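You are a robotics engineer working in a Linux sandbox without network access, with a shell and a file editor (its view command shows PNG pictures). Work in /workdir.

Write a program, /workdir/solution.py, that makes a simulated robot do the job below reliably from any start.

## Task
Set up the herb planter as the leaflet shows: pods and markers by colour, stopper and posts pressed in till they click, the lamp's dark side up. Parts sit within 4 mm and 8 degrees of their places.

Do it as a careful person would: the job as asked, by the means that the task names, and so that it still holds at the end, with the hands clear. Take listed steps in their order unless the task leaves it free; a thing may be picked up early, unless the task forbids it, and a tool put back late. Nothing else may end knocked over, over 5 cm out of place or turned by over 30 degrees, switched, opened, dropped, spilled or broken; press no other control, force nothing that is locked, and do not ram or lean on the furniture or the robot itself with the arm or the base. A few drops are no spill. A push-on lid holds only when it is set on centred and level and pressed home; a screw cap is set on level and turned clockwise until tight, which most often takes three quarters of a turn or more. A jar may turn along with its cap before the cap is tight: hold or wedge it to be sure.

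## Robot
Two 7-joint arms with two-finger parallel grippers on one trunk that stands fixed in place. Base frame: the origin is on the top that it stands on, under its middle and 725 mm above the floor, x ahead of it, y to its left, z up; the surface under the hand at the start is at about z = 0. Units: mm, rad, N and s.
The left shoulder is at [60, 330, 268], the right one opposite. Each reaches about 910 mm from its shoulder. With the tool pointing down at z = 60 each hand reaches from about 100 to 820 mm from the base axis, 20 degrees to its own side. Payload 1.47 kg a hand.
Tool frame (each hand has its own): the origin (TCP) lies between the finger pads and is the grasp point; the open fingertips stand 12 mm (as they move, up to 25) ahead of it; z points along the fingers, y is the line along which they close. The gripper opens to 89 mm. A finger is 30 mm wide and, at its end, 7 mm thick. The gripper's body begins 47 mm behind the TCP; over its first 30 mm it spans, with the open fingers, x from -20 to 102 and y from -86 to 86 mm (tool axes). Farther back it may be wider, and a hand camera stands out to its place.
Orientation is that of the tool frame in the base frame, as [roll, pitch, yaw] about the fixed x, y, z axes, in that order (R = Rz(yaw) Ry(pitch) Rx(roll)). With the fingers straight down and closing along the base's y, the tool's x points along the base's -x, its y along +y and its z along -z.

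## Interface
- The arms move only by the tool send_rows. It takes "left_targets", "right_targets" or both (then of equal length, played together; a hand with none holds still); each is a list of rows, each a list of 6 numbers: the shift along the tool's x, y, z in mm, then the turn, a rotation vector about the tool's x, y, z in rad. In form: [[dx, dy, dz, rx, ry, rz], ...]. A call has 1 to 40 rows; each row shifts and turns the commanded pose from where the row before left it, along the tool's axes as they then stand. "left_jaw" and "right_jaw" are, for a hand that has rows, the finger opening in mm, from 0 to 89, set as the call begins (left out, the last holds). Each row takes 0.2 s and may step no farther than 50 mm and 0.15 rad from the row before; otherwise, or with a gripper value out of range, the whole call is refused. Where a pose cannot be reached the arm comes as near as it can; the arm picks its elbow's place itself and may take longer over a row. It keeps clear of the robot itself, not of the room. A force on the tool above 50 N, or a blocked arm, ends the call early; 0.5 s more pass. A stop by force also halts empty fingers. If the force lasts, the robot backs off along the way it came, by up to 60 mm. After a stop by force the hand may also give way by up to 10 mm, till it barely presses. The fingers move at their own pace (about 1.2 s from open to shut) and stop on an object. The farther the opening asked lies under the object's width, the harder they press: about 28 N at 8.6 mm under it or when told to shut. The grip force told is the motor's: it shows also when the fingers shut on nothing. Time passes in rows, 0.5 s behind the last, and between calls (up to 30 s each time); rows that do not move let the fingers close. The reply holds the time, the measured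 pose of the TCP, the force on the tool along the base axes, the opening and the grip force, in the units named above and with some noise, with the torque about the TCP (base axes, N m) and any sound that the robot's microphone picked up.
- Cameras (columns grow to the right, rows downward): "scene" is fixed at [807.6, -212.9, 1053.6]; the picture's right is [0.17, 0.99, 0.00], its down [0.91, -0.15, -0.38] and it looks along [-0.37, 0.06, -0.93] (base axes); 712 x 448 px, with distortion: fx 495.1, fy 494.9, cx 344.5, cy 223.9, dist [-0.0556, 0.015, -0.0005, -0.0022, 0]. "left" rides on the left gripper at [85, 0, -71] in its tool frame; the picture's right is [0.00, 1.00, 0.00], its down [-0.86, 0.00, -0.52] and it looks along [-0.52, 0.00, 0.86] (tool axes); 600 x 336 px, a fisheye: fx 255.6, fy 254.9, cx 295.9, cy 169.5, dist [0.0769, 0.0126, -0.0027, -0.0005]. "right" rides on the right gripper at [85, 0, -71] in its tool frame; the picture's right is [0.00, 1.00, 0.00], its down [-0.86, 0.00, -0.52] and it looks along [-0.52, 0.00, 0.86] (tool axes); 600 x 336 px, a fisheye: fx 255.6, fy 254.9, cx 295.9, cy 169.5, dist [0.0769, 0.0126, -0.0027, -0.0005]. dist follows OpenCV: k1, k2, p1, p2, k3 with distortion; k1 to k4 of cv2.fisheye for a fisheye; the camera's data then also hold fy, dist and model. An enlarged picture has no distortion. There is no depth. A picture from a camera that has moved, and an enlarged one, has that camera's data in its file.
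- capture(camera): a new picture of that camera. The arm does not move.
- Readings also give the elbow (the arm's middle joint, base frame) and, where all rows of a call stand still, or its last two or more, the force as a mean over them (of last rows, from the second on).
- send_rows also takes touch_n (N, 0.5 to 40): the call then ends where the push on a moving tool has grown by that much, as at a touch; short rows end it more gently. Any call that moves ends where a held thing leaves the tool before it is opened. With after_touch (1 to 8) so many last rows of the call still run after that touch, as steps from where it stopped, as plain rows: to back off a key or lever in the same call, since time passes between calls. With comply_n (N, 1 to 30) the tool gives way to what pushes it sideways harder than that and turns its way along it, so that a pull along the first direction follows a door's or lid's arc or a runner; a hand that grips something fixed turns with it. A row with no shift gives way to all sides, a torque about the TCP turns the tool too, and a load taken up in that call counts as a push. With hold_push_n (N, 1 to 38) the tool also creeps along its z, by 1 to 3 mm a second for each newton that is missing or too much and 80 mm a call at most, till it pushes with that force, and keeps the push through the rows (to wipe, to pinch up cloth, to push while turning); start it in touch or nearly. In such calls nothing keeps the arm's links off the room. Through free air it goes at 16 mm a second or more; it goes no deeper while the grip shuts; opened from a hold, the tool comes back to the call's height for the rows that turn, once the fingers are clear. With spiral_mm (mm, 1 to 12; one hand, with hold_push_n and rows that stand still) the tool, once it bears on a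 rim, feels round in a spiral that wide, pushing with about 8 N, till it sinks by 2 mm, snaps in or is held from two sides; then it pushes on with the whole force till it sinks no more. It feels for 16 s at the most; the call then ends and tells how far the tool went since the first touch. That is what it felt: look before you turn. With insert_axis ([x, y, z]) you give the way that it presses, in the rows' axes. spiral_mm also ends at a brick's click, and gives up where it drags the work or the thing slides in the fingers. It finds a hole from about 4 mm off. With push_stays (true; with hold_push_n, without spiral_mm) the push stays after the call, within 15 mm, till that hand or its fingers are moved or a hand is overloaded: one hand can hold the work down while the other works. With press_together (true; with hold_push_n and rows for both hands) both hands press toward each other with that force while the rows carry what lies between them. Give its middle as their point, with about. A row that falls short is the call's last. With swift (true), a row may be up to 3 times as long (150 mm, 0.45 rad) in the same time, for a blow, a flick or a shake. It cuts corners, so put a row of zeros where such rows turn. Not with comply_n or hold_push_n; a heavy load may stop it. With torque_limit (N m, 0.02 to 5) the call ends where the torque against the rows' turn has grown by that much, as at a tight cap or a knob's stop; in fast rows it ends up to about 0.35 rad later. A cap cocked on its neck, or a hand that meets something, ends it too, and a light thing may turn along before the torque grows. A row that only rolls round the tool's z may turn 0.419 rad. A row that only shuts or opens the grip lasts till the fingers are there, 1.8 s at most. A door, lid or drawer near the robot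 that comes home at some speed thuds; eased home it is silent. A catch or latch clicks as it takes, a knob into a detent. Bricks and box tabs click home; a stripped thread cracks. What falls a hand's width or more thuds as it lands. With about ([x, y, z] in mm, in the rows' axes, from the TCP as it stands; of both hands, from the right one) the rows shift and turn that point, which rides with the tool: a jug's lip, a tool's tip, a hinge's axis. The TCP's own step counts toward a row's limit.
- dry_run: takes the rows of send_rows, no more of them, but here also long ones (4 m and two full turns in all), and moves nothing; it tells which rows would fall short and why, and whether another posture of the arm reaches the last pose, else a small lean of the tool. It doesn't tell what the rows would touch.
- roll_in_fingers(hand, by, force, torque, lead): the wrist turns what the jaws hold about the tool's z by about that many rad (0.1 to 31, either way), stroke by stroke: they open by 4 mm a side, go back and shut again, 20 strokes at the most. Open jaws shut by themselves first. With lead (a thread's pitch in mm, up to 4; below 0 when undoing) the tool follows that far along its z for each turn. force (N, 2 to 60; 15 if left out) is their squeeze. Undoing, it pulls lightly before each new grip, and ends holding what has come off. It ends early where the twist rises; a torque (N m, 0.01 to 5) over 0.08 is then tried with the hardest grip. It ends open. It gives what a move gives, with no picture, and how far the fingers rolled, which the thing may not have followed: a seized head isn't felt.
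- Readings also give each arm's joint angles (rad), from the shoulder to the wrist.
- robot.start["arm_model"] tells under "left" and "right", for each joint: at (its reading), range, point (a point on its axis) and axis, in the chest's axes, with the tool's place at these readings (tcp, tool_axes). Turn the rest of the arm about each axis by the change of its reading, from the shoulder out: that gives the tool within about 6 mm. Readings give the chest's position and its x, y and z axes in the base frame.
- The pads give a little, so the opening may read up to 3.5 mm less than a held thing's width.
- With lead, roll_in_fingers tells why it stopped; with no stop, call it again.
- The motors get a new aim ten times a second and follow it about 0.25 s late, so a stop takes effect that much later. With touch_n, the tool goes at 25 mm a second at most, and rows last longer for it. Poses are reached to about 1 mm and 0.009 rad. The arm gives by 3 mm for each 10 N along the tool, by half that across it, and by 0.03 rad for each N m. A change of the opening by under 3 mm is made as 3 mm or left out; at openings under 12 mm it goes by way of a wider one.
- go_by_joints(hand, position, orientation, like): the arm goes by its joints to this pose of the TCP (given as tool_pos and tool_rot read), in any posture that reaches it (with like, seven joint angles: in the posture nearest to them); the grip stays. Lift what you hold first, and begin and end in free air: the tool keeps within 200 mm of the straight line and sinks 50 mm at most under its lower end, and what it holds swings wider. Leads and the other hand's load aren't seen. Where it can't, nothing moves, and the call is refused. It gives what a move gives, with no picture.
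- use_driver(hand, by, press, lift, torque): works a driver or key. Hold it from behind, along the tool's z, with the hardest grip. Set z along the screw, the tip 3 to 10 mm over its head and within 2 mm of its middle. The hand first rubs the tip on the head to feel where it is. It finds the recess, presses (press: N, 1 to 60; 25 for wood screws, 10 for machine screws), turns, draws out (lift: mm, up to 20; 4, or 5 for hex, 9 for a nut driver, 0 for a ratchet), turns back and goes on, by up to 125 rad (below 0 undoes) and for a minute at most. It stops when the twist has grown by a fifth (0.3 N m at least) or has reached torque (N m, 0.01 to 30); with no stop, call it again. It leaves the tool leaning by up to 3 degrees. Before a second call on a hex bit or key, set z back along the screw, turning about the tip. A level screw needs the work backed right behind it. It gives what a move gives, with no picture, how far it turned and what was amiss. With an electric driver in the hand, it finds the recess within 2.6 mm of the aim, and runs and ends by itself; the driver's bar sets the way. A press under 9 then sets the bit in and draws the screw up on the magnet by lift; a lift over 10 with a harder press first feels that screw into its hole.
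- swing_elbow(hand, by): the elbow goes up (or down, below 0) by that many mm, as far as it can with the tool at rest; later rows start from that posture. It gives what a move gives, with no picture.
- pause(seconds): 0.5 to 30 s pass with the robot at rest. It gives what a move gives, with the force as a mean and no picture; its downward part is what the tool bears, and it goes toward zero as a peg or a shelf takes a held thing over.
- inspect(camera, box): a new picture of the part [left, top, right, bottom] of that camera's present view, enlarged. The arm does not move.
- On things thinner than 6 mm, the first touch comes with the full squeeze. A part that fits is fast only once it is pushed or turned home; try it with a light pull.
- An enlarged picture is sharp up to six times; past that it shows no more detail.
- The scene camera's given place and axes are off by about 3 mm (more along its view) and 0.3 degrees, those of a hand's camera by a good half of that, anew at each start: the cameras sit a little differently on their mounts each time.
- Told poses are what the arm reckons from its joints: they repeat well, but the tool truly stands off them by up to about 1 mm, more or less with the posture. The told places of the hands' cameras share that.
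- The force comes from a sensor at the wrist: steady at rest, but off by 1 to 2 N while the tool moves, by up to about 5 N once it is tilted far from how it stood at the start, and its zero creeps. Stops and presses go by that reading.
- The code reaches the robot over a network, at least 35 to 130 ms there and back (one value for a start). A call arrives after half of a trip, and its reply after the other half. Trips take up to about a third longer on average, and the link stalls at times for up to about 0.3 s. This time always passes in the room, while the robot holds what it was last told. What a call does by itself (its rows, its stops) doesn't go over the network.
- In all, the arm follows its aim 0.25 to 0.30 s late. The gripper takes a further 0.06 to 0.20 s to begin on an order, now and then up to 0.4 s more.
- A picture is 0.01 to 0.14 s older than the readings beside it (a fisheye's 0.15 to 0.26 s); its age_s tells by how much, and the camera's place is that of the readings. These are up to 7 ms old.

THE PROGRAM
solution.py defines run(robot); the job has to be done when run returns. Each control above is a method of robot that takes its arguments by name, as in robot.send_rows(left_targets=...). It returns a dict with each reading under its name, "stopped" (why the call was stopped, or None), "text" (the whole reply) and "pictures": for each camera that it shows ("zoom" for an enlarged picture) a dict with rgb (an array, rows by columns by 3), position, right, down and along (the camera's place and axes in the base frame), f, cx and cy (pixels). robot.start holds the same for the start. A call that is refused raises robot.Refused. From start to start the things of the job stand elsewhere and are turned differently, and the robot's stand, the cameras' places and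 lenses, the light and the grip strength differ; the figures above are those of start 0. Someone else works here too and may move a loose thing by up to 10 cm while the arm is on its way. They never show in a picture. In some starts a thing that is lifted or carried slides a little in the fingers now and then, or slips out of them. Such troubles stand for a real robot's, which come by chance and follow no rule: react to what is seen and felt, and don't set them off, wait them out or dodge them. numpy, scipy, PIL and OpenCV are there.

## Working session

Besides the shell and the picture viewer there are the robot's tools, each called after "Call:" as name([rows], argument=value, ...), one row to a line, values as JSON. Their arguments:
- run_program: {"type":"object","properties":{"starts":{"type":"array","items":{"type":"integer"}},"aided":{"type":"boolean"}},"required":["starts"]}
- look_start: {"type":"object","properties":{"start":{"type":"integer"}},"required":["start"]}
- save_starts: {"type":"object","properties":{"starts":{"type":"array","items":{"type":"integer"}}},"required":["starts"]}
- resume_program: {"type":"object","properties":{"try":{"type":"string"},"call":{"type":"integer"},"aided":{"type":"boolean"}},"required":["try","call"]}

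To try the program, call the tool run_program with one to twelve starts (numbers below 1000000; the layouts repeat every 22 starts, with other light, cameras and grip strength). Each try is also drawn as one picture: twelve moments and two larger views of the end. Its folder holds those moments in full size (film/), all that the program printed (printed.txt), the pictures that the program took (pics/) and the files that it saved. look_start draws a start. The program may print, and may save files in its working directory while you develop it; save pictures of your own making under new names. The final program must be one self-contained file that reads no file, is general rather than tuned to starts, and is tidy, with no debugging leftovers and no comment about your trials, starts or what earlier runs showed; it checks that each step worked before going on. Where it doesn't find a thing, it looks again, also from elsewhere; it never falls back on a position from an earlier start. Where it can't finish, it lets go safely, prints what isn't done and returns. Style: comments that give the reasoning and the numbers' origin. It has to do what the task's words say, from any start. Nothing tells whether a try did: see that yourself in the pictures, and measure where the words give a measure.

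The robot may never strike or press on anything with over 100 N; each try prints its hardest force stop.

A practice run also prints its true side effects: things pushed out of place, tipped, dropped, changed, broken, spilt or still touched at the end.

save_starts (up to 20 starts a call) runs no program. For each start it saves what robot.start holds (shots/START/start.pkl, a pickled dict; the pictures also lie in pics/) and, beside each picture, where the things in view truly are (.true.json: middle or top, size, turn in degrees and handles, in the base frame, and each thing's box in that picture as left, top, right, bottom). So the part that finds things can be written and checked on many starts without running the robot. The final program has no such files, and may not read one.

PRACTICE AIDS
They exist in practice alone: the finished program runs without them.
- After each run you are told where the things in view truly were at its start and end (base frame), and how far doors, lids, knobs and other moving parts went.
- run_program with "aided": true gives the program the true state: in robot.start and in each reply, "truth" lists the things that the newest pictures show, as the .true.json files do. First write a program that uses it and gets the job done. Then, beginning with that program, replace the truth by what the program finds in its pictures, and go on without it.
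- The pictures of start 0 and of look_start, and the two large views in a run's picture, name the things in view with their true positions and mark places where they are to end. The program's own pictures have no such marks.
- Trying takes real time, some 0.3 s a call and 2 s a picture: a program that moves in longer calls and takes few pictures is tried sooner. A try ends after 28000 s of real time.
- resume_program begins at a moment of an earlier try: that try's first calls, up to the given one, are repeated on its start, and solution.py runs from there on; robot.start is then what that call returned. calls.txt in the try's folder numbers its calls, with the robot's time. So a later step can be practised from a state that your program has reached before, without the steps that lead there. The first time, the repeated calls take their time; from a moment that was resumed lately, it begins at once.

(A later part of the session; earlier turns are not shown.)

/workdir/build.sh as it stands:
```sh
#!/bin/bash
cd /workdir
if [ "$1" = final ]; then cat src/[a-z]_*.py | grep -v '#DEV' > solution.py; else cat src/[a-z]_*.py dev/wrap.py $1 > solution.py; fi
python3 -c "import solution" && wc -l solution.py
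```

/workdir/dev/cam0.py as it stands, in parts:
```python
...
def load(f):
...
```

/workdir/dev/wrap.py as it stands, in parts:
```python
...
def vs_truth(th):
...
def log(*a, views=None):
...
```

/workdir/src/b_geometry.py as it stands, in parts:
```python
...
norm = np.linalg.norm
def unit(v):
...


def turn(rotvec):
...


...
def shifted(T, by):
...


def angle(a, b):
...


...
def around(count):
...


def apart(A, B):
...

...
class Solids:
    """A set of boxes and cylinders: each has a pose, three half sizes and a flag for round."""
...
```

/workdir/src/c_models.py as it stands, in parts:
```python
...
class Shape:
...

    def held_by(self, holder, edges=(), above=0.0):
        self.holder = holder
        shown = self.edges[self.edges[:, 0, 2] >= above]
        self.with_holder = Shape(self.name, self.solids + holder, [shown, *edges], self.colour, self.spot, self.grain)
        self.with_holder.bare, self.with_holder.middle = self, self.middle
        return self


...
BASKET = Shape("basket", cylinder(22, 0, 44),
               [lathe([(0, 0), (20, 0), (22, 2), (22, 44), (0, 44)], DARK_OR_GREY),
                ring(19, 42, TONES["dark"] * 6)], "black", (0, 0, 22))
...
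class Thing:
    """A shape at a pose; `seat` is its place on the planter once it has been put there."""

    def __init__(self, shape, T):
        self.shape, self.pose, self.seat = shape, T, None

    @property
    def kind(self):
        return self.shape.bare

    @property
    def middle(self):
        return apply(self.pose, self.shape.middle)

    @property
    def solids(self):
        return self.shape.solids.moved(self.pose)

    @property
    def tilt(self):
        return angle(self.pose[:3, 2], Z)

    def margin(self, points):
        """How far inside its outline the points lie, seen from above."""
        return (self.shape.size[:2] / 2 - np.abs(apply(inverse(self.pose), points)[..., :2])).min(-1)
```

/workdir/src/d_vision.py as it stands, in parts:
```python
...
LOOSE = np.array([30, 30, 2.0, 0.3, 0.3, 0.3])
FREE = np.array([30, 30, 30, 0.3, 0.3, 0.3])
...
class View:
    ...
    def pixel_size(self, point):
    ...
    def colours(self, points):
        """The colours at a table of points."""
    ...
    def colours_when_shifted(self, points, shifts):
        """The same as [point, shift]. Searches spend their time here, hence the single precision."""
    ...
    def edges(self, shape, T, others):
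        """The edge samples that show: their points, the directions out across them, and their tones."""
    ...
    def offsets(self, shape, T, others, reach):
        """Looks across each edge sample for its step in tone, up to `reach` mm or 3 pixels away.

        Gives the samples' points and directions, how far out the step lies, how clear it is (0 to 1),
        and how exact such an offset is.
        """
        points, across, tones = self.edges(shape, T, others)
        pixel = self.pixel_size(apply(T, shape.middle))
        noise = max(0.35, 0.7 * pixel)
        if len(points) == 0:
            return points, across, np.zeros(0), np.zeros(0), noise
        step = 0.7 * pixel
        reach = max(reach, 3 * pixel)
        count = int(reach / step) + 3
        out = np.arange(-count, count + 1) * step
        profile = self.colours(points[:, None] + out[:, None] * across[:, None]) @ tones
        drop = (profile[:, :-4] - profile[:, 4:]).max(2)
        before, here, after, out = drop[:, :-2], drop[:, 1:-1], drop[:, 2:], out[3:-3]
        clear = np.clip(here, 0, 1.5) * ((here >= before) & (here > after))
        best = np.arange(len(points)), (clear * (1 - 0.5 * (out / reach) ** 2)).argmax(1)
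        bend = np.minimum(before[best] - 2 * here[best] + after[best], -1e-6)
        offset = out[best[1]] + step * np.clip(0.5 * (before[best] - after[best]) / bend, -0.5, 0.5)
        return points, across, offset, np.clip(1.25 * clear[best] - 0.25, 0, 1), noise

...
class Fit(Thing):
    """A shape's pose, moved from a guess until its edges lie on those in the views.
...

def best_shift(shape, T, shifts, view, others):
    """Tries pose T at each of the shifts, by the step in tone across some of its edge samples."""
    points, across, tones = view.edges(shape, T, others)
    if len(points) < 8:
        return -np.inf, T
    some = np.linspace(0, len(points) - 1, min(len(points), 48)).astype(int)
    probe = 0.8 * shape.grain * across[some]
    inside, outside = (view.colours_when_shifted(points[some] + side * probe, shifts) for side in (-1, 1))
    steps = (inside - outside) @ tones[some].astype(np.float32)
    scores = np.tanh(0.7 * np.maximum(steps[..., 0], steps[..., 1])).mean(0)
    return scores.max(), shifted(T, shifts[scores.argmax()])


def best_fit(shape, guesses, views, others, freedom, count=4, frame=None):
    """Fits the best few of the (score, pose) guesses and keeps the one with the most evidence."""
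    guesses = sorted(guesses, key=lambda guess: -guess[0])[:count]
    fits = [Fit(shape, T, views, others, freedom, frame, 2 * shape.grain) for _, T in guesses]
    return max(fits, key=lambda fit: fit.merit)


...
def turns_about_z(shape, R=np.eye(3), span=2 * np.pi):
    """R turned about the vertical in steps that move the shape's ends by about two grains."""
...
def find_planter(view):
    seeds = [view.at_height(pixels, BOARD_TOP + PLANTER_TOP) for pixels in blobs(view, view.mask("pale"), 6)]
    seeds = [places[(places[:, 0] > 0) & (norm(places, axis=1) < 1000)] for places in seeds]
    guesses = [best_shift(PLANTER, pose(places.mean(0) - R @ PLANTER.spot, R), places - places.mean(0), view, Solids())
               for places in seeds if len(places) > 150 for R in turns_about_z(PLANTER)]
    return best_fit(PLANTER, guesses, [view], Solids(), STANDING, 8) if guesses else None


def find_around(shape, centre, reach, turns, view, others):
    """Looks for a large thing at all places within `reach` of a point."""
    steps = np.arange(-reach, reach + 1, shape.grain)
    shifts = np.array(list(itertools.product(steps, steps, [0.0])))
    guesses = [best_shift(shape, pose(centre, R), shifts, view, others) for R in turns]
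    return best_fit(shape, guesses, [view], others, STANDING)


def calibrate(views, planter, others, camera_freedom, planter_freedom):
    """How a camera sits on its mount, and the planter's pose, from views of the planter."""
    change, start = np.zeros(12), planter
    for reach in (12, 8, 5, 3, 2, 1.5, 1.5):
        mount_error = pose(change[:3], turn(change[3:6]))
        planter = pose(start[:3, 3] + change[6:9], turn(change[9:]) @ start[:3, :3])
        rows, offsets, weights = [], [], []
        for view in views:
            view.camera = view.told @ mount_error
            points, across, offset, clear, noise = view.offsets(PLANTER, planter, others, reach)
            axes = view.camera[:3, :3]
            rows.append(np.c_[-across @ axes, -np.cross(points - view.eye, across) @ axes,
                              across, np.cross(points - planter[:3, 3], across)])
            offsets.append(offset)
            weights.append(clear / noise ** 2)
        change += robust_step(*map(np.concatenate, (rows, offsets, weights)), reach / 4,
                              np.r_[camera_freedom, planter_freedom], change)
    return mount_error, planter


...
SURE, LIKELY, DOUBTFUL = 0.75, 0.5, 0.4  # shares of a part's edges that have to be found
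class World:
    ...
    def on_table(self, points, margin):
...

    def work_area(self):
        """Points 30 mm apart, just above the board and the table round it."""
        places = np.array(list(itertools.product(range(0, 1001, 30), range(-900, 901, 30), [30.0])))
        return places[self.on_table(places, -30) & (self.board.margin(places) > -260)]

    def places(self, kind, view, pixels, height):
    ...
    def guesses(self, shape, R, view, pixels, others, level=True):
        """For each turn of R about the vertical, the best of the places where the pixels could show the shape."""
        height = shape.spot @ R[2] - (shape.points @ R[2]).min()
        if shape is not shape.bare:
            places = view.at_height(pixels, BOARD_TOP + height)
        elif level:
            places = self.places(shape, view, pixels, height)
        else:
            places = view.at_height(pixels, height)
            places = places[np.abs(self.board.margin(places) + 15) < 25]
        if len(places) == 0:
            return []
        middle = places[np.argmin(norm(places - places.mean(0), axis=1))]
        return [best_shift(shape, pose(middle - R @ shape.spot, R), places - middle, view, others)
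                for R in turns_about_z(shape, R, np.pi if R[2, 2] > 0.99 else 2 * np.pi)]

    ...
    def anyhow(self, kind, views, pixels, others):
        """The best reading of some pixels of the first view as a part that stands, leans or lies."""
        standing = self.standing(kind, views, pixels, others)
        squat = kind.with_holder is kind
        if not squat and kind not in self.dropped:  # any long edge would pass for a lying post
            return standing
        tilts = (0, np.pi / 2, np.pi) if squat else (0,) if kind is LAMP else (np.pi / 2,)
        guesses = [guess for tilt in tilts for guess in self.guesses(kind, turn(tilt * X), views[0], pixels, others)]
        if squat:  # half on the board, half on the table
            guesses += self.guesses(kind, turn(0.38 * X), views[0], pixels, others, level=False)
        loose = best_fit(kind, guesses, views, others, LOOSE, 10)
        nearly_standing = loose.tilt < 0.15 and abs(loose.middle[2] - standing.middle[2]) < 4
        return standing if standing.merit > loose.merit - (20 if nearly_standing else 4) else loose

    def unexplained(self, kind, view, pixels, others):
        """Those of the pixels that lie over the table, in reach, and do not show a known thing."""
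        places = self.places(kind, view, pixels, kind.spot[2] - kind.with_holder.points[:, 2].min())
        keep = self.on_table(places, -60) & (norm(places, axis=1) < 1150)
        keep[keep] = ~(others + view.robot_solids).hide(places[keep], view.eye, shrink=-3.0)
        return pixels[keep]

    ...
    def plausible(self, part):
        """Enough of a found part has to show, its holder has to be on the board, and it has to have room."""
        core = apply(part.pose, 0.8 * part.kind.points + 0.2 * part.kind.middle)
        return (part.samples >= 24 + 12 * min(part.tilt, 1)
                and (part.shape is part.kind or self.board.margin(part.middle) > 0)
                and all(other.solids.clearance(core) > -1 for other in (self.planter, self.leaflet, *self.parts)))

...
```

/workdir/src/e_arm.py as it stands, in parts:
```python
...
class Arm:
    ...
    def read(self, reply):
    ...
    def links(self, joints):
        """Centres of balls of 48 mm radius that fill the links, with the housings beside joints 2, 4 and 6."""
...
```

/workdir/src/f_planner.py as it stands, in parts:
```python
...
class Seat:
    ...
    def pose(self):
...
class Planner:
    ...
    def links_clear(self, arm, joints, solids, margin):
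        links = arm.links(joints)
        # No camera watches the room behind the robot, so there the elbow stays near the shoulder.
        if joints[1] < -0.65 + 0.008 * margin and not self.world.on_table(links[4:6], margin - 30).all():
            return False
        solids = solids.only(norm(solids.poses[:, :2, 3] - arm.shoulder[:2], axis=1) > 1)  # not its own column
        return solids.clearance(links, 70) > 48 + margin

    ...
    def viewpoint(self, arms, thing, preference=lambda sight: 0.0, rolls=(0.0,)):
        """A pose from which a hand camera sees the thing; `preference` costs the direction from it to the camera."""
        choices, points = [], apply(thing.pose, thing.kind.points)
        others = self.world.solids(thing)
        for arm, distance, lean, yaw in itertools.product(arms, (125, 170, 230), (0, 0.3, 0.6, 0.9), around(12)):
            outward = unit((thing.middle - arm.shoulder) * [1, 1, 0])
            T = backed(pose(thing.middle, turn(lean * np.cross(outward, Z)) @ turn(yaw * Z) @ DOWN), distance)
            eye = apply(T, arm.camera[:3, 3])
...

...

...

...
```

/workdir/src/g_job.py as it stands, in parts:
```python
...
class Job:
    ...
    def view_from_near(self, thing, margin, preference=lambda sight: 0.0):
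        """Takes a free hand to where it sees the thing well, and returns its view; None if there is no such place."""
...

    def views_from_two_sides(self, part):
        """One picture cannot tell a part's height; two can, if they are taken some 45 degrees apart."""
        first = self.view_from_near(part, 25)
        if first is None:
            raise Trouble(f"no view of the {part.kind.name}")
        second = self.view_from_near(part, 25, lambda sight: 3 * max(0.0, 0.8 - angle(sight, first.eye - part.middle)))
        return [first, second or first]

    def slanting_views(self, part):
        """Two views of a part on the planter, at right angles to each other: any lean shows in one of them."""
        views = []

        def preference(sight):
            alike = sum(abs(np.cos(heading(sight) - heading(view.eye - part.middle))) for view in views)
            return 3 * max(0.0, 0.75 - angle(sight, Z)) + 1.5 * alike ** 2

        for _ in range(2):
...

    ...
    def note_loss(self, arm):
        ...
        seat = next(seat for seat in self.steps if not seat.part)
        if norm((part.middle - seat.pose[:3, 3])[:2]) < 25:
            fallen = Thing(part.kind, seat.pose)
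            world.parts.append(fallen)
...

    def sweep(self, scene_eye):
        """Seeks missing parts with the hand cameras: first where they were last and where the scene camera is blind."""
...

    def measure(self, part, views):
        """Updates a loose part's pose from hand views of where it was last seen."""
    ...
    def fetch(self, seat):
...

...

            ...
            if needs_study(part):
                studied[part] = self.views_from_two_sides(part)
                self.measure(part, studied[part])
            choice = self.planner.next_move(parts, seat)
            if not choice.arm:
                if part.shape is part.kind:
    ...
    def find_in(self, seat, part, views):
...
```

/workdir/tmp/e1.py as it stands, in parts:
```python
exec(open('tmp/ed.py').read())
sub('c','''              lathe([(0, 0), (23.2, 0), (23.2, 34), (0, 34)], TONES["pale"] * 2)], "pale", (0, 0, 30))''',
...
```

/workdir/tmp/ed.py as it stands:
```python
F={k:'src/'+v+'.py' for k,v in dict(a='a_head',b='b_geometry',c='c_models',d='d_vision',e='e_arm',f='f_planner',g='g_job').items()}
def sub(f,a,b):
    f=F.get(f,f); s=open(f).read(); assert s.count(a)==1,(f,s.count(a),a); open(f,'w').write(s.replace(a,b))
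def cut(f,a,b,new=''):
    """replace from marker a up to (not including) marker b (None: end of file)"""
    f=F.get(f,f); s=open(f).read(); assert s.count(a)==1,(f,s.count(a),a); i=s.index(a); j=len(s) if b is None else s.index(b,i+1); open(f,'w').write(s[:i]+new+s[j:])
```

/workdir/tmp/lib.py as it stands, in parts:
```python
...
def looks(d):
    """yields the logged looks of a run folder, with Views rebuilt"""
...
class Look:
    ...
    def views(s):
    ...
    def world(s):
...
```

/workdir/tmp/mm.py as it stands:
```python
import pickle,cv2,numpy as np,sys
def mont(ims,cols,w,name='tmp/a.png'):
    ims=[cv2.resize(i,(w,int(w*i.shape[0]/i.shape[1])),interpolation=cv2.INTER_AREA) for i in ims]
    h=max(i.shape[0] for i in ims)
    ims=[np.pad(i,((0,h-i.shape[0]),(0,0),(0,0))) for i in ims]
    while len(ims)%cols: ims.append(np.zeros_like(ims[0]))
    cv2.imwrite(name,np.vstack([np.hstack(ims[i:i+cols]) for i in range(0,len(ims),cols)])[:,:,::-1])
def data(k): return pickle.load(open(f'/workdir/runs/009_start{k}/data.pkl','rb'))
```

View /workdir/runs/024_start130/film.png

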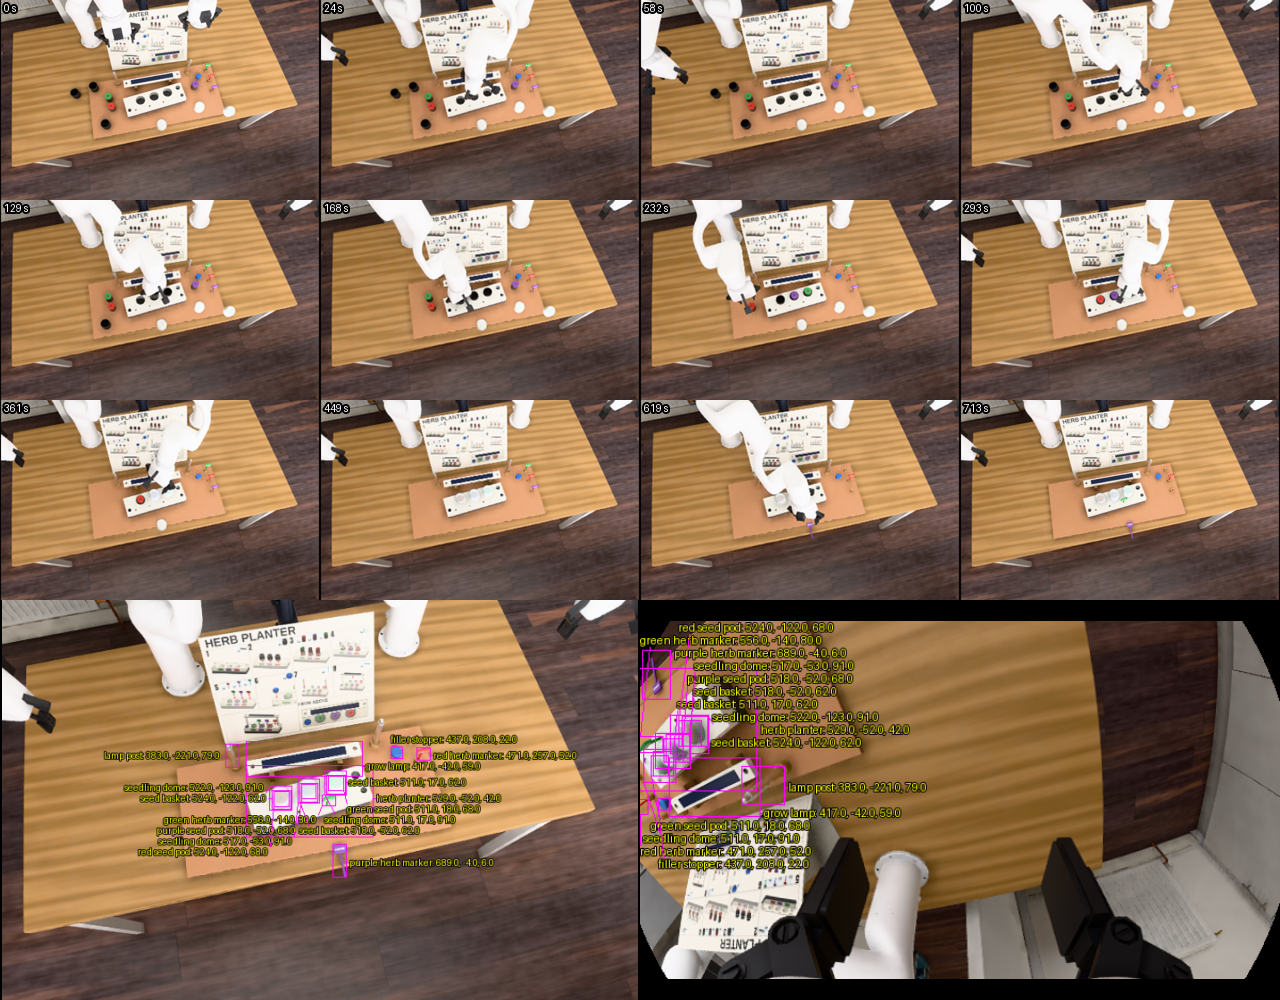

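```bash
cd /workdir && grep -E "survey|sweep" runs/024_start130/log.txt | head -3 | cut -c1-250; cat tmp/t4.py; cat > tmp/d7.py <<'E'
exec(open('tmp/lib.py').read())
rows=[]
for d in sorted(glob.glob('runs/0[12]*_start*')):
    try: L=looks(d)
    except Exception: continue
    L=[l for l in L if l.tag=='survey']
    if not L: continue
    try: W=L[0].world()
    except Exception: continue
    k=int(d.split('start')[1])
    tr=json.load(open(glob.glob(f'shots/{k%22}/pics/*scene*.true.json')[0])); tr=tr['things'] if isinstance(tr,dict) else tr
    P=np.array([t['centre'] for t in tr]); c=W.table_outline; inward=unit(np.cross(Z,np.roll(c,-1,0)-c))
    rows.append((k%22,round(W.board.margin(P).min()),round((P@inward.T-(c*inward).sum(1)).min()),round(P[:,0].min())))
print(sorted(set(rows)))
E
python3 tmp/d7.py
```

```text
55 60s survey MISSED seedling dome [656.0, -46.0, 31.0]; dome [-122. -465. 18.] t0.0; post [394. 159. 79.] t0.0 [-0.42 -0.29 0.25]
430 538s sweep [420. -90. 30.] MISSED purple herb marker [559.0, -62.0, 101.0]; post [394. 159. 79.] t0.0; missing purple marker
436 546s sweep [630. -90. 30.] post [394. 159. 79.] t0.0
# scene detection on the recorded surveys
from lib import *
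for d in sorted(sum((glob.glob(f'runs/{a}_start*') for a in sys.argv[1:]),[])):
    l=[l for l in looks(d) if l.tag=='survey']
    if not l: continue
    l=l[0]; W=l.world(); V=l.views(); old=W.parts; W.parts=[]; t0=time.time()
    W.leaflet.pose=Fit(LEAFLET,W.leaflet.pose,V,W.planter.solids,STANDING,reach=14).pose
    W.search(V[1:])
    from tab import things
    print(d[5:],report(W,things(int(d.split('start')[1])%22)),read_leaflet(W.leaflet,V[0])==list(HERBS),round(time.time()-t0,1),flush=True)
[(0, -55, 59, 174), (0, -54, 61, 174), (1, -54, 35, 243), (2, -51, 73, 306), (2, -50, 92, 306), (3, -57, 78, 343), (4, -46, 70, 366), (5, -51, 59, 398), (5, -51, 60, 398), (6, -27, 54, 245), (7, -63, 37, 384), (8, -87, 48, 369), (9, -47, 36, 245), (9, -46, 35, 245), (9, -46, 36, 245), (10, -50, 60, 335), (11, -17, 41, 375), (11, -16, 41, 375), (12, -63, 67, 233), (13, -20, 38, 235), (13, -16, 37, 235), (14, -22, 40, 344), (15, -40, 62, 245), (16, -37, 68, 335), (17, -50, 35, 301), (17, -50, 46, 301), (17, -49, 45, 301), (18, -51, 50, 217), (18, -50, 58, 217), (19, -53, 37, 366), (20, -67, 45, 383), (20, -67, 65, 383)]
```

```bash
cd /workdir && d=runs/024_start127; sed -n '5,7p;35,37p;73,94p' $d/log.txt | cut -c1-200; echo ...; sed -n 197,211p $d/log.txt | cut -c1-300; sed -n 789,797p $d/calls.log | cut -c1-260; echo; sed -n 86,98p runs/024_start129/log.txt | cut -c1-200
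```

```text
55 59s survey dome e3 tilt 33/26; basket e1 tilt 103/90; post [385. 199. 79.] t0.0 [-2.14 2.77 5.97]
55 59s leaflet ['green', 'purple', 'red']
55 59s ===== basket
160 210s ===== basket
166 218s measure basket s0.29/141 moved [-4.29 0.56 -0.06] T[-3.7 -0.1 0.9] tilt 90/90
166 218s TROUBLE the basket is no longer where it was
364 448s POSTURE [ 0.35 0.03 0.02 1.94 0.01 1.17 -0.58] [ 0.14 0.03 0.23 1.94 0. 1.17 -0.58]
368 451s sweep [390. 60. 30.] dome e3 tilt 33/26; post [385. 199. 79.] t0.0
368 451s ===== basket
380 467s measure basket s0.43/170 moved [-2.65 -2.05 0.32] T[-0.6 -0.6 1.1] tilt 89/90
380 467s plan left 0.73 [322.1 -99.58 35.54] [ 0.02 0. -1. ] 62 STAGE
386 478s measure basket s0.50/199 moved [0.53 0.42 0.07] T[-0.1 -0.1 1.2] tilt 91/90
386 478s plan left 0.69 [322.76 -99.15 35.61] [ 0.01 0. -1. ] 62 STAGE
389 483s measure basket s0.52/199 moved [ 0.01 0.06 -0.09] T[-0.1 -0.1 1.1] tilt 91/90
396 490s last s0.69/71 [-0.61 -0.11 -0.29]
397 492s grip 42.90 27.90 [-0.1 0.3 -0.1]
401 499s load s0.71/57 change 0.22 was T[-0.2 -0.9 0.4] tilt 90/89 now T[-0.3 -0.8 0.4] tilt 90/89
403 501s down 0.00 0.49 True [-0.3 0.2 0.2] T[ 0.5 -0.6 0.5] tilt 90/89
413 514s measure basket s0.88/137 moved [-0.17 0.37 -0.49] T[ 0. -0.1 0.5] tilt 90/90
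413 514s plan left 2.61 [520.46 410.73 31.04] [ 0.61 -0.36 -0.71] 62 direct
419 523s measure basket s0.82/244 moved [-0.17 -0.1 -0.26] T[-0.1 -0.2 0.3] tilt 90/90
423 528s last s0.97/66 [ 0.01 -0.33 -0.22]
424 529s grip 42.90 27.80 [ 0. 0.3 -0.3]
426 532s refused 12 [676.51 457.91 177.47] [-0.24 0.3 0.02 2.06 -0.51 0.2 1. ]
432 540s load s0.67/42 change 2.63 was T[-0.6 -1.2 0.5] tilt 0/3 now T[-0.7 -2. 0.3] tilt 3/3
433 540s planter s0.93/133 [ 0.05 -0.03 0.07] T[-0.3 -0.3 0.3] tilt 0/0 dyaw -0.2
436 543s down 20.76 20.48 False [ 0.1 0.5 -0.4] T[-1. -2. -0.2] tilt 0/1
438 544s planter s0.80/81 [-0.15 0.36 0.21] T[-0.5 0.1 0.5] tilt 0/0 dyaw -0.2
...
783 961s ===== purple marker
783 961s plan left 0.29 [519.66 299.9 98.67] [ 0. -0. -1.] 24 direct
786 965s measure purple marker s0.81/86 moved [0.18 0.53 0. ] T[-0.2 0.4 0. ] tilt 0/0 dyaw -0.0
793 973s last s0.78/86 [-0.11 -0.05 0.08]
794 974s grip 5.90 26.60 [-0.2 0.4 0. ]
795 975s >> stopped in row 3 (left hand): the held thing left the tool; the commanded pose is now the measured one
795 975s TROUBLE the purple marker did not come up
810 982s again post [385. 199. 79.] t0.0
810 982s ===== purple marker
818 995s measure purple marker s0.90/117 moved [0.26 0.59 0.26] T[-0.5 -0.1 0.3] tilt 2/2 dyaw -0.8
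818 995s plan left 0.34 [519.08 297.06 98.89] [ 0.01 0.04 -1. ] 24 direct
824 1004s measure purple marker s0.80/177 moved [ 0.18 0.07 -0.02] T[-0.3 -0. 0.2] tilt 2/2 dyaw -1.0
831 1012s last s0.85/60 [0.28 0.21 0.06]
832 1013s grip 5.90 27.10 [-0.5 0.4 -0.2]
837 1023s load s0.69/67 change 1.55 was T[ 0.2 -1.2 0.5] tilt 0/0 dyaw -0.1 now T[ 0.2 -0.5 0.6] tilt 1/0 dyaw -0.1
789 970.0 send_rows {'left_targets': 1} 
790 970.7 send_rows {'left_targets': 1} 
791 971.5 send_rows {'left_targets': 1} 
792 972.6 pause {'seconds': 0.6} 
793 972.6 inspect {'camera': 'left', 'box': [255, 123, 339, 281]} 
794 974.0 send_rows {'left_targets': 1, 'left_jaw': 0.0} 
795 975.4 send_rows {'left_targets': 3} stopped in row 3 (left hand): the held thing left the tool; the commanded pose is now the measured one
796 976.5 pause {'seconds': 0.6} 
797 977.8 send_rows {'left_targets': 1, 'left_jaw': 16.0} 

263 358s check s0.85/34 [-1.01 -1.18 -0.29] 0.01 T[-1.9 1.2 0.3] tilt 0/0
263 358s ===== red pod
263 358s plan right 0.56 [ 582.97 -379.33 66.26] [-0. -0. -1.] 54 direct
268 364s measure red pod s0.90/83 moved [-0.95 -0.27 -0. ] T[ 0. -0.6 -0. ] tilt 0/0
272 370s last s0.00/84 [0. 0. 0.]
273 372s TROUBLE the red pod is not between the fingers
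285 374s again post [411. 67. 79.] t0.0
285 374s ===== red pod
285 374s plan right 0.93 [ 620.81 -321.59 66.26] [-0. -0. -1.] 54 direct
290 382s measure red pod s0.88/82 moved [-1. -0.72 -0. ] T[-0.2 -0.3 -0. ] tilt 0/0
294 387s last s0.82/86 [-0.44 0.08 -0.08]
295 389s grip 34.70 26.40 [ 0.4 -0.2 0.4]
299 394s load s0.72/69 change 0.39 was T[-0.2 -0.8 0.2] tilt 0/0 now T[-0.3 -1.1 0.3] tilt 0/0
```

```bash
cd /workdir && cat tmp/show.py; python3 tmp/show.py 4 400 024_127:166:90 024_127:380:90
```

```text
# usage: show.py run_dir:n[:radius] ...   draws logged looks (first view n) around the fit
exec(open('/workdir/tmp/lib.py').read())
ims=[];cache={}
for a in sys.argv[3:]:
    d,n,*r=a.split(':'); d='runs/'+d.replace('_','_start'); L=cache.setdefault(d,looks(d)); n=int(n)
    l=max([l for l in L if max(v[0] for v in l.L['views'])<=n],key=lambda l:max(v[0] for v in l.L['views']))
    for v in l.views()[:2]:
        f=l.fits[:1]; rad=float(r[0]) if r else 50
        ims.append(draw(v,[(t.shape,t.pose) for t in f] if len(r)<2 else [],crop=(f[0].middle,rad) if f and rad else None))
mont(ims,int(sys.argv[1]),int(sys.argv[2]),'tmp/o.png')
```

View /workdir/tmp/o.png

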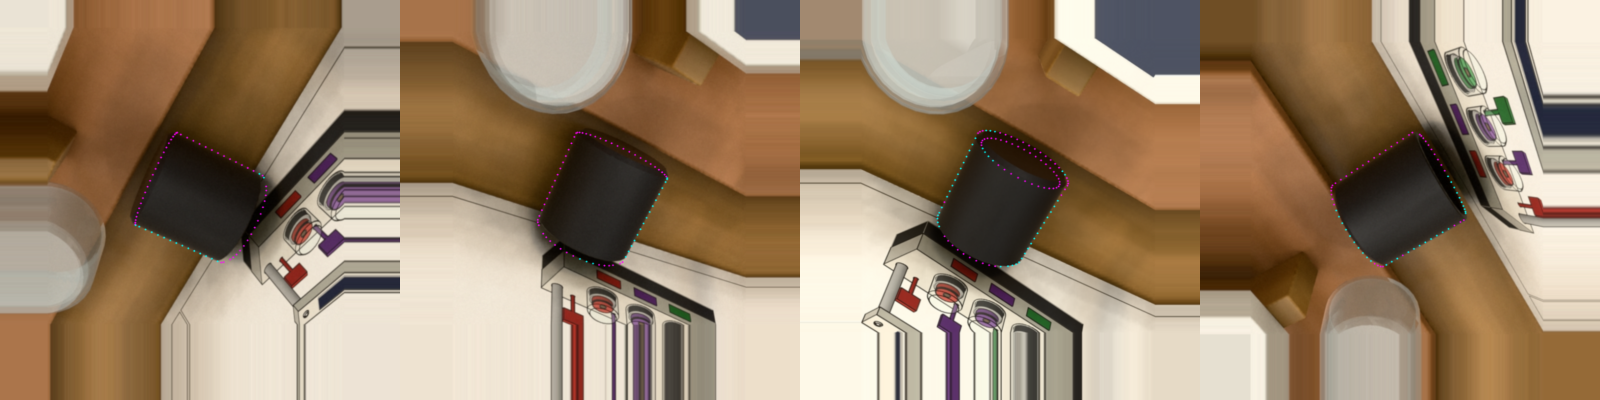

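```bash
cd /workdir && cat > tmp/d8.py <<'E'
exec(open('tmp/lib.py').read())
L=looks('runs/024_start127')
good=[l for l in L if l.tag=='measure' and 386<=l.n<=389][-1].fits[0]
l=[l for l in L if l.tag=='measure' and 160<l.n<=166][0]
for v in l.views():
    p,a,t=v.edges(BASKET,good.pose,Solids()); px=v.pixel_size(good.middle); print('pixel',px,len(p))
    _,_,o,c,n=v.offsets(BASKET,good.pose,Solids(),1.5)
    for i in range(0,len(p),7):
        print(i,f'{o[i]:.1f} {c[i]:.2f}',*[tuple(x) for x in v.colours(p[i][None,None]+np.array([-3,-1.5,-.7,0,.7,1.5,3])[None,:,None]*a[i])[0].round().astype(int).tolist()])
f=Fit(BASKET,good.pose,l.views(),Solids(),LOOSE); print(f.share,f.samples,f.merit,f.middle-good.middle)
E
python3 tmp/d8.py
```

```text
pixel 0.22249740171692964 70
0 -0.2 0.52 (37, 28, 23) (44, 34, 24) (54, 39, 24) (84, 62, 36) (94, 69, 37) (92, 67, 37) (89, 64, 35)
7 -0.3 0.33 (53, 34, 15) (49, 30, 10) (43, 25, 4) (62, 44, 23) (65, 47, 25) (66, 47, 26) (64, 45, 25)
14 -0.3 0.00 (40, 24, 11) (45, 28, 8) (40, 22, 3) (46, 30, 9) (46, 31, 11) (45, 30, 10) (41, 26, 6)
21 -0.4 0.69 (28, 20, 10) (34, 26, 14) (46, 37, 26) (75, 69, 59) (87, 81, 71) (101, 93, 80) (115, 107, 94)
28 -1.0 0.00 (28, 24, 20) (26, 21, 18) (23, 19, 12) (8, 6, 3) (3, 1, 0) (3, 2, 1) (6, 5, 3)
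35 -0.5 0.82 (41, 39, 34) (38, 35, 31) (50, 44, 37) (87, 80, 69) (99, 91, 80) (110, 102, 91) (125, 116, 104)
42 -0.4 0.69 (42, 35, 28) (49, 41, 31) (67, 53, 39) (101, 75, 45) (105, 77, 42) (107, 77, 42) (108, 77, 42)
49 -0.4 0.15 (24, 14, 5) (31, 19, 5) (41, 27, 9) (50, 32, 5) (53, 34, 4) (54, 35, 3) (62, 41, 7)
56 0.0 1.00 (41, 37, 30) (46, 40, 32) (58, 48, 38) (94, 74, 49) (113, 80, 40) (113, 81, 40) (113, 81, 39)
63 -0.6 0.11 (26, 16, 5) (32, 20, 5) (44, 29, 9) (54, 35, 8) (52, 32, 4) (56, 36, 6) (61, 40, 8)
pixel 0.21953741723418185 70
0 -0.4 0.37 (52, 32, 13) (53, 32, 13) (57, 35, 14) (80, 57, 28) (80, 56, 25) (77, 53, 24) (74, 50, 20)
7 -0.6 0.13 (43, 25, 5) (39, 22, 3) (44, 26, 5) (57, 38, 14) (58, 40, 16) (58, 40, 16) (55, 37, 12)
14 -0.6 0.30 (49, 29, 9) (43, 23, 4) (46, 29, 9) (61, 43, 22) (61, 43, 21) (61, 43, 21) (56, 37, 15)
21 -0.6 0.11 (29, 17, 7) (33, 19, 4) (43, 27, 6) (54, 34, 6) (55, 34, 4) (59, 37, 5) (66, 45, 15)
28 -0.7 0.00 (41, 39, 36) (39, 36, 32) (40, 36, 32) (14, 10, 6) (9, 6, 3) (8, 4, 2) (22, 17, 10)
35 -0.2 0.00 (35, 29, 22) (35, 30, 22) (35, 30, 22) (43, 37, 24) (45, 38, 24) (48, 41, 28) (60, 52, 40)
42 -0.5 0.91 (36, 29, 23) (42, 34, 25) (70, 53, 36) (104, 74, 36) (106, 73, 32) (106, 74, 32) (108, 75, 32)
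49 -0.5 0.16 (29, 20, 7) (34, 23, 8) (40, 26, 7) (57, 38, 14) (56, 35, 4) (56, 35, 3) (62, 39, 5)
56 -0.2 1.00 (37, 33, 28) (41, 35, 27) (55, 44, 33) (105, 78, 44) (116, 83, 39) (117, 83, 39) (119, 84, 41)
63 0.0 0.14 (27, 19, 7) (36, 26, 12) (44, 31, 14) (56, 39, 16) (50, 31, 2) (49, 31, 1) (54, 34, 3)
0.37661974169400203 141 -25.699690570817097 [ 0.02  0.13 -0.14]
```

```bash
cd /workdir && cp -r src tmp/src_024 && cat > tmp/e2.py <<'E'
exec(open('tmp/ed.py').read())
sub('d','''        profile = self.colours(points[:, None] + out[:, None] * across[:, None]) @ tones
''','''        colours = self.colours(points[:, None] + out[:, None] * across[:, None])
        light = np.clip(colours.max((1, 2), keepdims=True) / 160, 0.33, 1)  # in shadow, all steps are smaller
        profile = colours @ tones / light
''')
cut('d','def best_shift(','def best_fit(','''def best_shift(shape, T, shifts, views, others):
    """Tries pose T at each of the shifts, by the step in tone across some of its edge samples."""
    scores = 0
    for view in views:
        points, across, tones = view.edges(shape, T, others)
        if len(points) < 8:
            return -np.inf, T
        some = np.linspace(0, len(points) - 1, min(len(points), 48)).astype(int)
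        probe = 0.8 * shape.grain * across[some]
        inside, outside = (view.colours_when_shifted(points[some] + side * probe, shifts) for side in (-1, 1))
        steps = (inside - outside) @ tones[some].astype(np.float32)
        scores += np.tanh(0.7 * np.maximum(steps[..., 0], steps[..., 1])).mean(0)
    return scores.max(), shifted(T, shifts[scores.argmax()])


''')
sub('d','places - places.mean(0), view, Solids())','places - places.mean(0), [view], Solids())')
sub('d','best_shift(shape, pose(centre, R), shifts, view, others)','best_shift(shape, pose(centre, R), shifts, [view], others)')
sub('d','places - middle, view, others)','places - middle, [view], others)')
sub('d','''def calibrate(views,''','''def either_end_first(fit, views, others):
    """A cylinder's outline does not tell its ends apart, so its marks are also tried the other way round."""
    flipped = fit.pose @ pose(2 * fit.shape.middle, turn(np.pi * X))
    return max(fit, Fit(fit.shape, flipped, views, others, LOOSE), key=lambda fit: fit.merit)


def find_perched(kind, middle, views, others):
    """The pose of a squat part within 30 mm of a point. It may rest on anything, so this takes two views."""
    shifts = np.array(list(itertools.product(np.arange(-30, 31, 4.0), repeat=3)))
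    turns = [R for tilt in np.linspace(0, np.pi, 9) for R in turns_about_z(kind, turn(tilt * X))]
    guesses = [best_shift(kind, pose(middle - R @ kind.middle, R), shifts, views, others) for R in turns]
    return either_end_first(best_fit(kind, guesses, views, others, FREE, 10), views, others)


def calibrate(views,''')
sub('d','''        squat = kind.with_holder is kind
        if not squat and kind not in self.dropped:''','''        if not kind.is_squat and kind not in self.dropped:''')
sub('d','np.pi) if squat else','np.pi) if kind.is_squat else')
sub('d','''        if squat:  # half on''','''        if kind.is_squat:  # half on''')
sub('d','''        loose = best_fit(kind, guesses, views, others, LOOSE, 10)
''','''        loose = best_fit(kind, guesses, views, others, LOOSE, 10)
        if kind.is_round:
            loose = either_end_first(loose, views, others)
''')
sub('c','''    def held_by(self,''','''    @property
    def is_squat(self):
        """Whether it stands without a holder."""
        return self.with_holder is self.bare

    def held_by(self,''')
sub('d','''    def work_area(self):
        """Points 30 mm apart, just above the board and the table round it."""
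        places = np.array(list(itertools.product(range(0, 1001, 30), range(-900, 901, 30), [30.0])))
        return places[self.on_table(places, -30) & (self.board.margin(places) > -260)]
''','''    def in_work_area(self, points, margin):
        """The parts are laid out on and beside the board, and may be moved by 100 mm or roll a little."""
        return self.on_table(points, margin) & (self.board.margin(points) > margin - 230)

    def work_area(self):
        """Points 30 mm apart, just above the board and the table round it."""
        places = np.array(list(itertools.product(range(0, 1001, 30), range(-900, 901, 30), [30.0])))
        return places[self.in_work_area(places, -30)]
''')
sub('d','''        keep = self.on_table(places, -60) & (norm(places, axis=1) < 1150)''','''        keep = self.on_table(places, -30) if kind in self.dropped else self.in_work_area(places, -30)''')
sub('d','that lie over the table, in reach, and do not','that lie where the part can be, and do not')
sub('d','''        return (part.samples >= 24 + 12 * min(part.tilt, 1)
''','''        return (part.samples >= 24 + 12 * min(part.tilt, 1) and self.on_table(part.middle[None], -5)[0]
''')
sub('f','''        # No camera watches the room behind the robot, so there the elbow stays near the shoulder.
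        if joints[1] < -0.65 + 0.008 * margin and not self.world.on_table(links[4:6], margin - 30).all():
            return False
''','''        elbow, wrist = links[4:6], links[11:14]
        # No camera watches the room behind the robot, so there the elbow stays near the shoulder and the hand stays out.
        if joints[1] < -0.65 + 0.008 * margin and not self.world.on_table(elbow, margin - 30).all():
            return False
        if not self.world.on_table(wrist[wrist[:, 0] < arm.shoulder[0] + 60 + margin], 100 + margin).all():
            return False
''')
sub('f','(0, 0.3, 0.6, 0.9), around(12))','(-0.45, 0, 0.3, 0.6, 0.9), around(12))')
cut('g','    def views_from_two_sides(','    def slanting_views(','''    def views_from_two_sides(self, part):
        """One picture cannot tell a part's height; two can, if they are taken some 45 degrees apart.

        Of a part that lies, each of them should also show an end.
        """
        views, axis = [], part.pose[:3, 2]

        def preference(sight):
            alike = sum(max(0.0, 0.8 - angle(sight, view.eye - part.middle)) for view in views)
            return 3 * alike + 3 * max(0.0, 0.45 - abs(sight @ axis))

        for _ in range(2):
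            views += filter(None, [self.view_from_near(part, 25, preference)])
        return views

''')
sub('g','''                studied[part] = self.views_from_two_sides(part)
                self.measure(part, studied[part])
''','''                studied[part] = self.views_from_two_sides(part)
                if studied[part]:
                    self.measure(part, studied[part])
''')
cut('g','''        if norm((part.middle - seat.pose[:3, 3])[:2]) < 25:
            fallen''','    def sweep(','''        if norm((part.middle - seat.pose[:3, 3])[:2]) > 25:
            return
        fallen = Thing(part.kind, seat.pose)
        world.parts.append(fallen)
        views = self.slanting_views(fallen)
        found = self.find_in(seat, fallen, views)
        log('fallen', found, vs_truth(found), views=views)  #DEV
        if found.share > 0.66:  # the edges round an empty seat can account for half of a part's
            fallen.seat, seat.part = seat, fallen
            return
        world.parts.remove(fallen)
        if part.kind.is_squat:
            found = find_perched(part.kind, fallen.middle + 25 * Z, views, world.solids())
            log('perched', found, vs_truth(found), views=views)  #DEV
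            world.parts += [found] * (found.share > LIKELY and world.plausible(found))

''')
E
python3 tmp/e2.py && ./build.sh && cd /workdir && (PYTHONPATH=tmp timeout 500 python3 tmp/t4.py 024 023 > tmp/a.txt 2>&1 & PYTHONPATH=tmp timeout 500 python3 tmp/t4.py 020 016 > tmp/b.txt 2>&1; wait; cat tmp/a.txt tmp/b.txt | cut -c1-260)
```

```text
2075 solution.py
Traceback (most recent call last):
  File "/workdir/tmp/t4.py", line 2, in <module>
    from lib import *
  File "/workdir/tmp/lib.py", line 3, in <module>
    from mm import *
  File "/workdir/tmp/mm.py", line 1, in <module>
    import pickle,cv2,numpy as np,sys
ModuleNotFoundError: No module named 'cv2'
Traceback (most recent call last):
  File "/workdir/tmp/t4.py", line 2, in <module>
    from lib import *
  File "/workdir/tmp/lib.py", line 3, in <module>
    from mm import *
  File "/workdir/tmp/mm.py", line 1, in <module>
    import pickle,cv2,numpy as np,sys
ModuleNotFoundError: No module named 'cv2'
```

```bash
cd /workdir && python3 - <<'E'
exec(open('tmp/ed.py').read())
sub('f','elbow, wrist = links[4:6], links[11:14]','elbow, wrist = links[4:5], links[11:14]')
E
(timeout 500 python3 tmp/t4.py 024 023 > tmp/a.txt 2>&1 & timeout 500 python3 tmp/t4.py 020 016 > tmp/b.txt 2>&1; wait; cat tmp/a.txt tmp/b.txt | cut -c1-260)
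```

```text
023_start120 extra post [200. 115.  79.] t0.0 s0.82/93 True 18.5
023_start121 dome e1 tilt 30/23 s0.88/70; extra post [200. 115.  79.] t0.0 s0.82/91 True 16.0
023_start122 extra post [200. 115.  79.] t0.0 s0.87/91 True 18.0
023_start124 extra post [200. 115.  79.] t0.0 s0.75/94 True 21.5
023_start125 extra post [200. 114.  79.] t0.0 s0.79/91 True 18.8
023_start126 dome e24 tilt 64/20 s0.81/50; stopper e1 tilt 17/0 s0.84/45; extra post [197. 113.  79.] t0.0 s0.86/70 True 21.9
024_start127 basket e6 tilt 22/21 s0.86/109; basket e23 tilt 104/90 s0.83/70; dome e3 tilt 33/26 s0.89/70; extra post [200. 115.  79.] t0.0 s0.81/93 True 18.3
024_start128 stopper e0 tilt 19/0 s0.90/43; extra post [199. 113.  79.] t0.0 s0.84/69 True 18.3
024_start129 extra post [200. 115.  79.] t0.0 s0.79/94 True 12.0
024_start130 dome e5 tilt 30/0 s0.83/70; extra post [200. 115.  79.] t0.0 s0.80/94 True 20.0
016_start110 extra post [199. 115.  79.] t0.0 s0.77/93 True 15.9
016_start111 extra post [199. 114.  79.] t0.0 s0.75/77 True 12.5
016_start112 extra post [199. 115.  79.] t0.0 s0.80/91 True 18.8
016_start114 extra post [200. 115.  79.] t0.0 s0.77/94 True 12.4
016_start115 extra post [200. 115.  79.] t0.0 s0.81/93 True 16.8
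016_start118 red pod e0 tilt 0/0 s0.63/73; dome e2 tilt 35/28 s0.87/71; extra post [200. 115.  79.] t0.0 s0.74/94 True 14.6
016_start119 dome e3 tilt 38/24 s0.83/71; dome e3 tilt 34/22 s0.92/70; extra post [200. 115.  79.] t0.0 s0.84/92 True 20.8
016_start123 dome e3 tilt 31/19 s0.87/73; extra post [201. 115.  79.] t0.0 s0.85/91 True 15.9
016_start17 basket e6 tilt 22/21 s0.88/110; basket e10 tilt 85/90 s0.65/62; dome e3 tilt 40/26 s0.87/72; extra post [199. 115.  79.] t0.0 s0.77/94 True 16.3
016_start3 extra post [200. 115.  79.] t0.0 s0.78/90 True 18.5
020_start111 extra post [199. 114.  79.] t0.0 s0.77/77 True 17.0
020_start112 extra post [199. 115.  79.] t0.0 s0.79/91 True 14.4
020_start115 extra post [200. 115.  79.] t0.0 s0.81/93 True 8.5
020_start118 red pod e0 tilt 0/0 s0.63/74; dome e1 tilt 41/28 s0.87/72; extra post [200. 115.  79.] t0.0 s0.74/93 True 14.6
020_start119 dome e3 tilt 38/24 s0.83/71; dome e3 tilt 35/22 s0.92/70; extra post [200. 115.  79.] t0.0 s0.83/94 True 21.2
020_start9 dome e1 tilt 16/22 s0.87/70; extra post [200. 115.  79.] t0.0 s0.79/93 True 22.9
```

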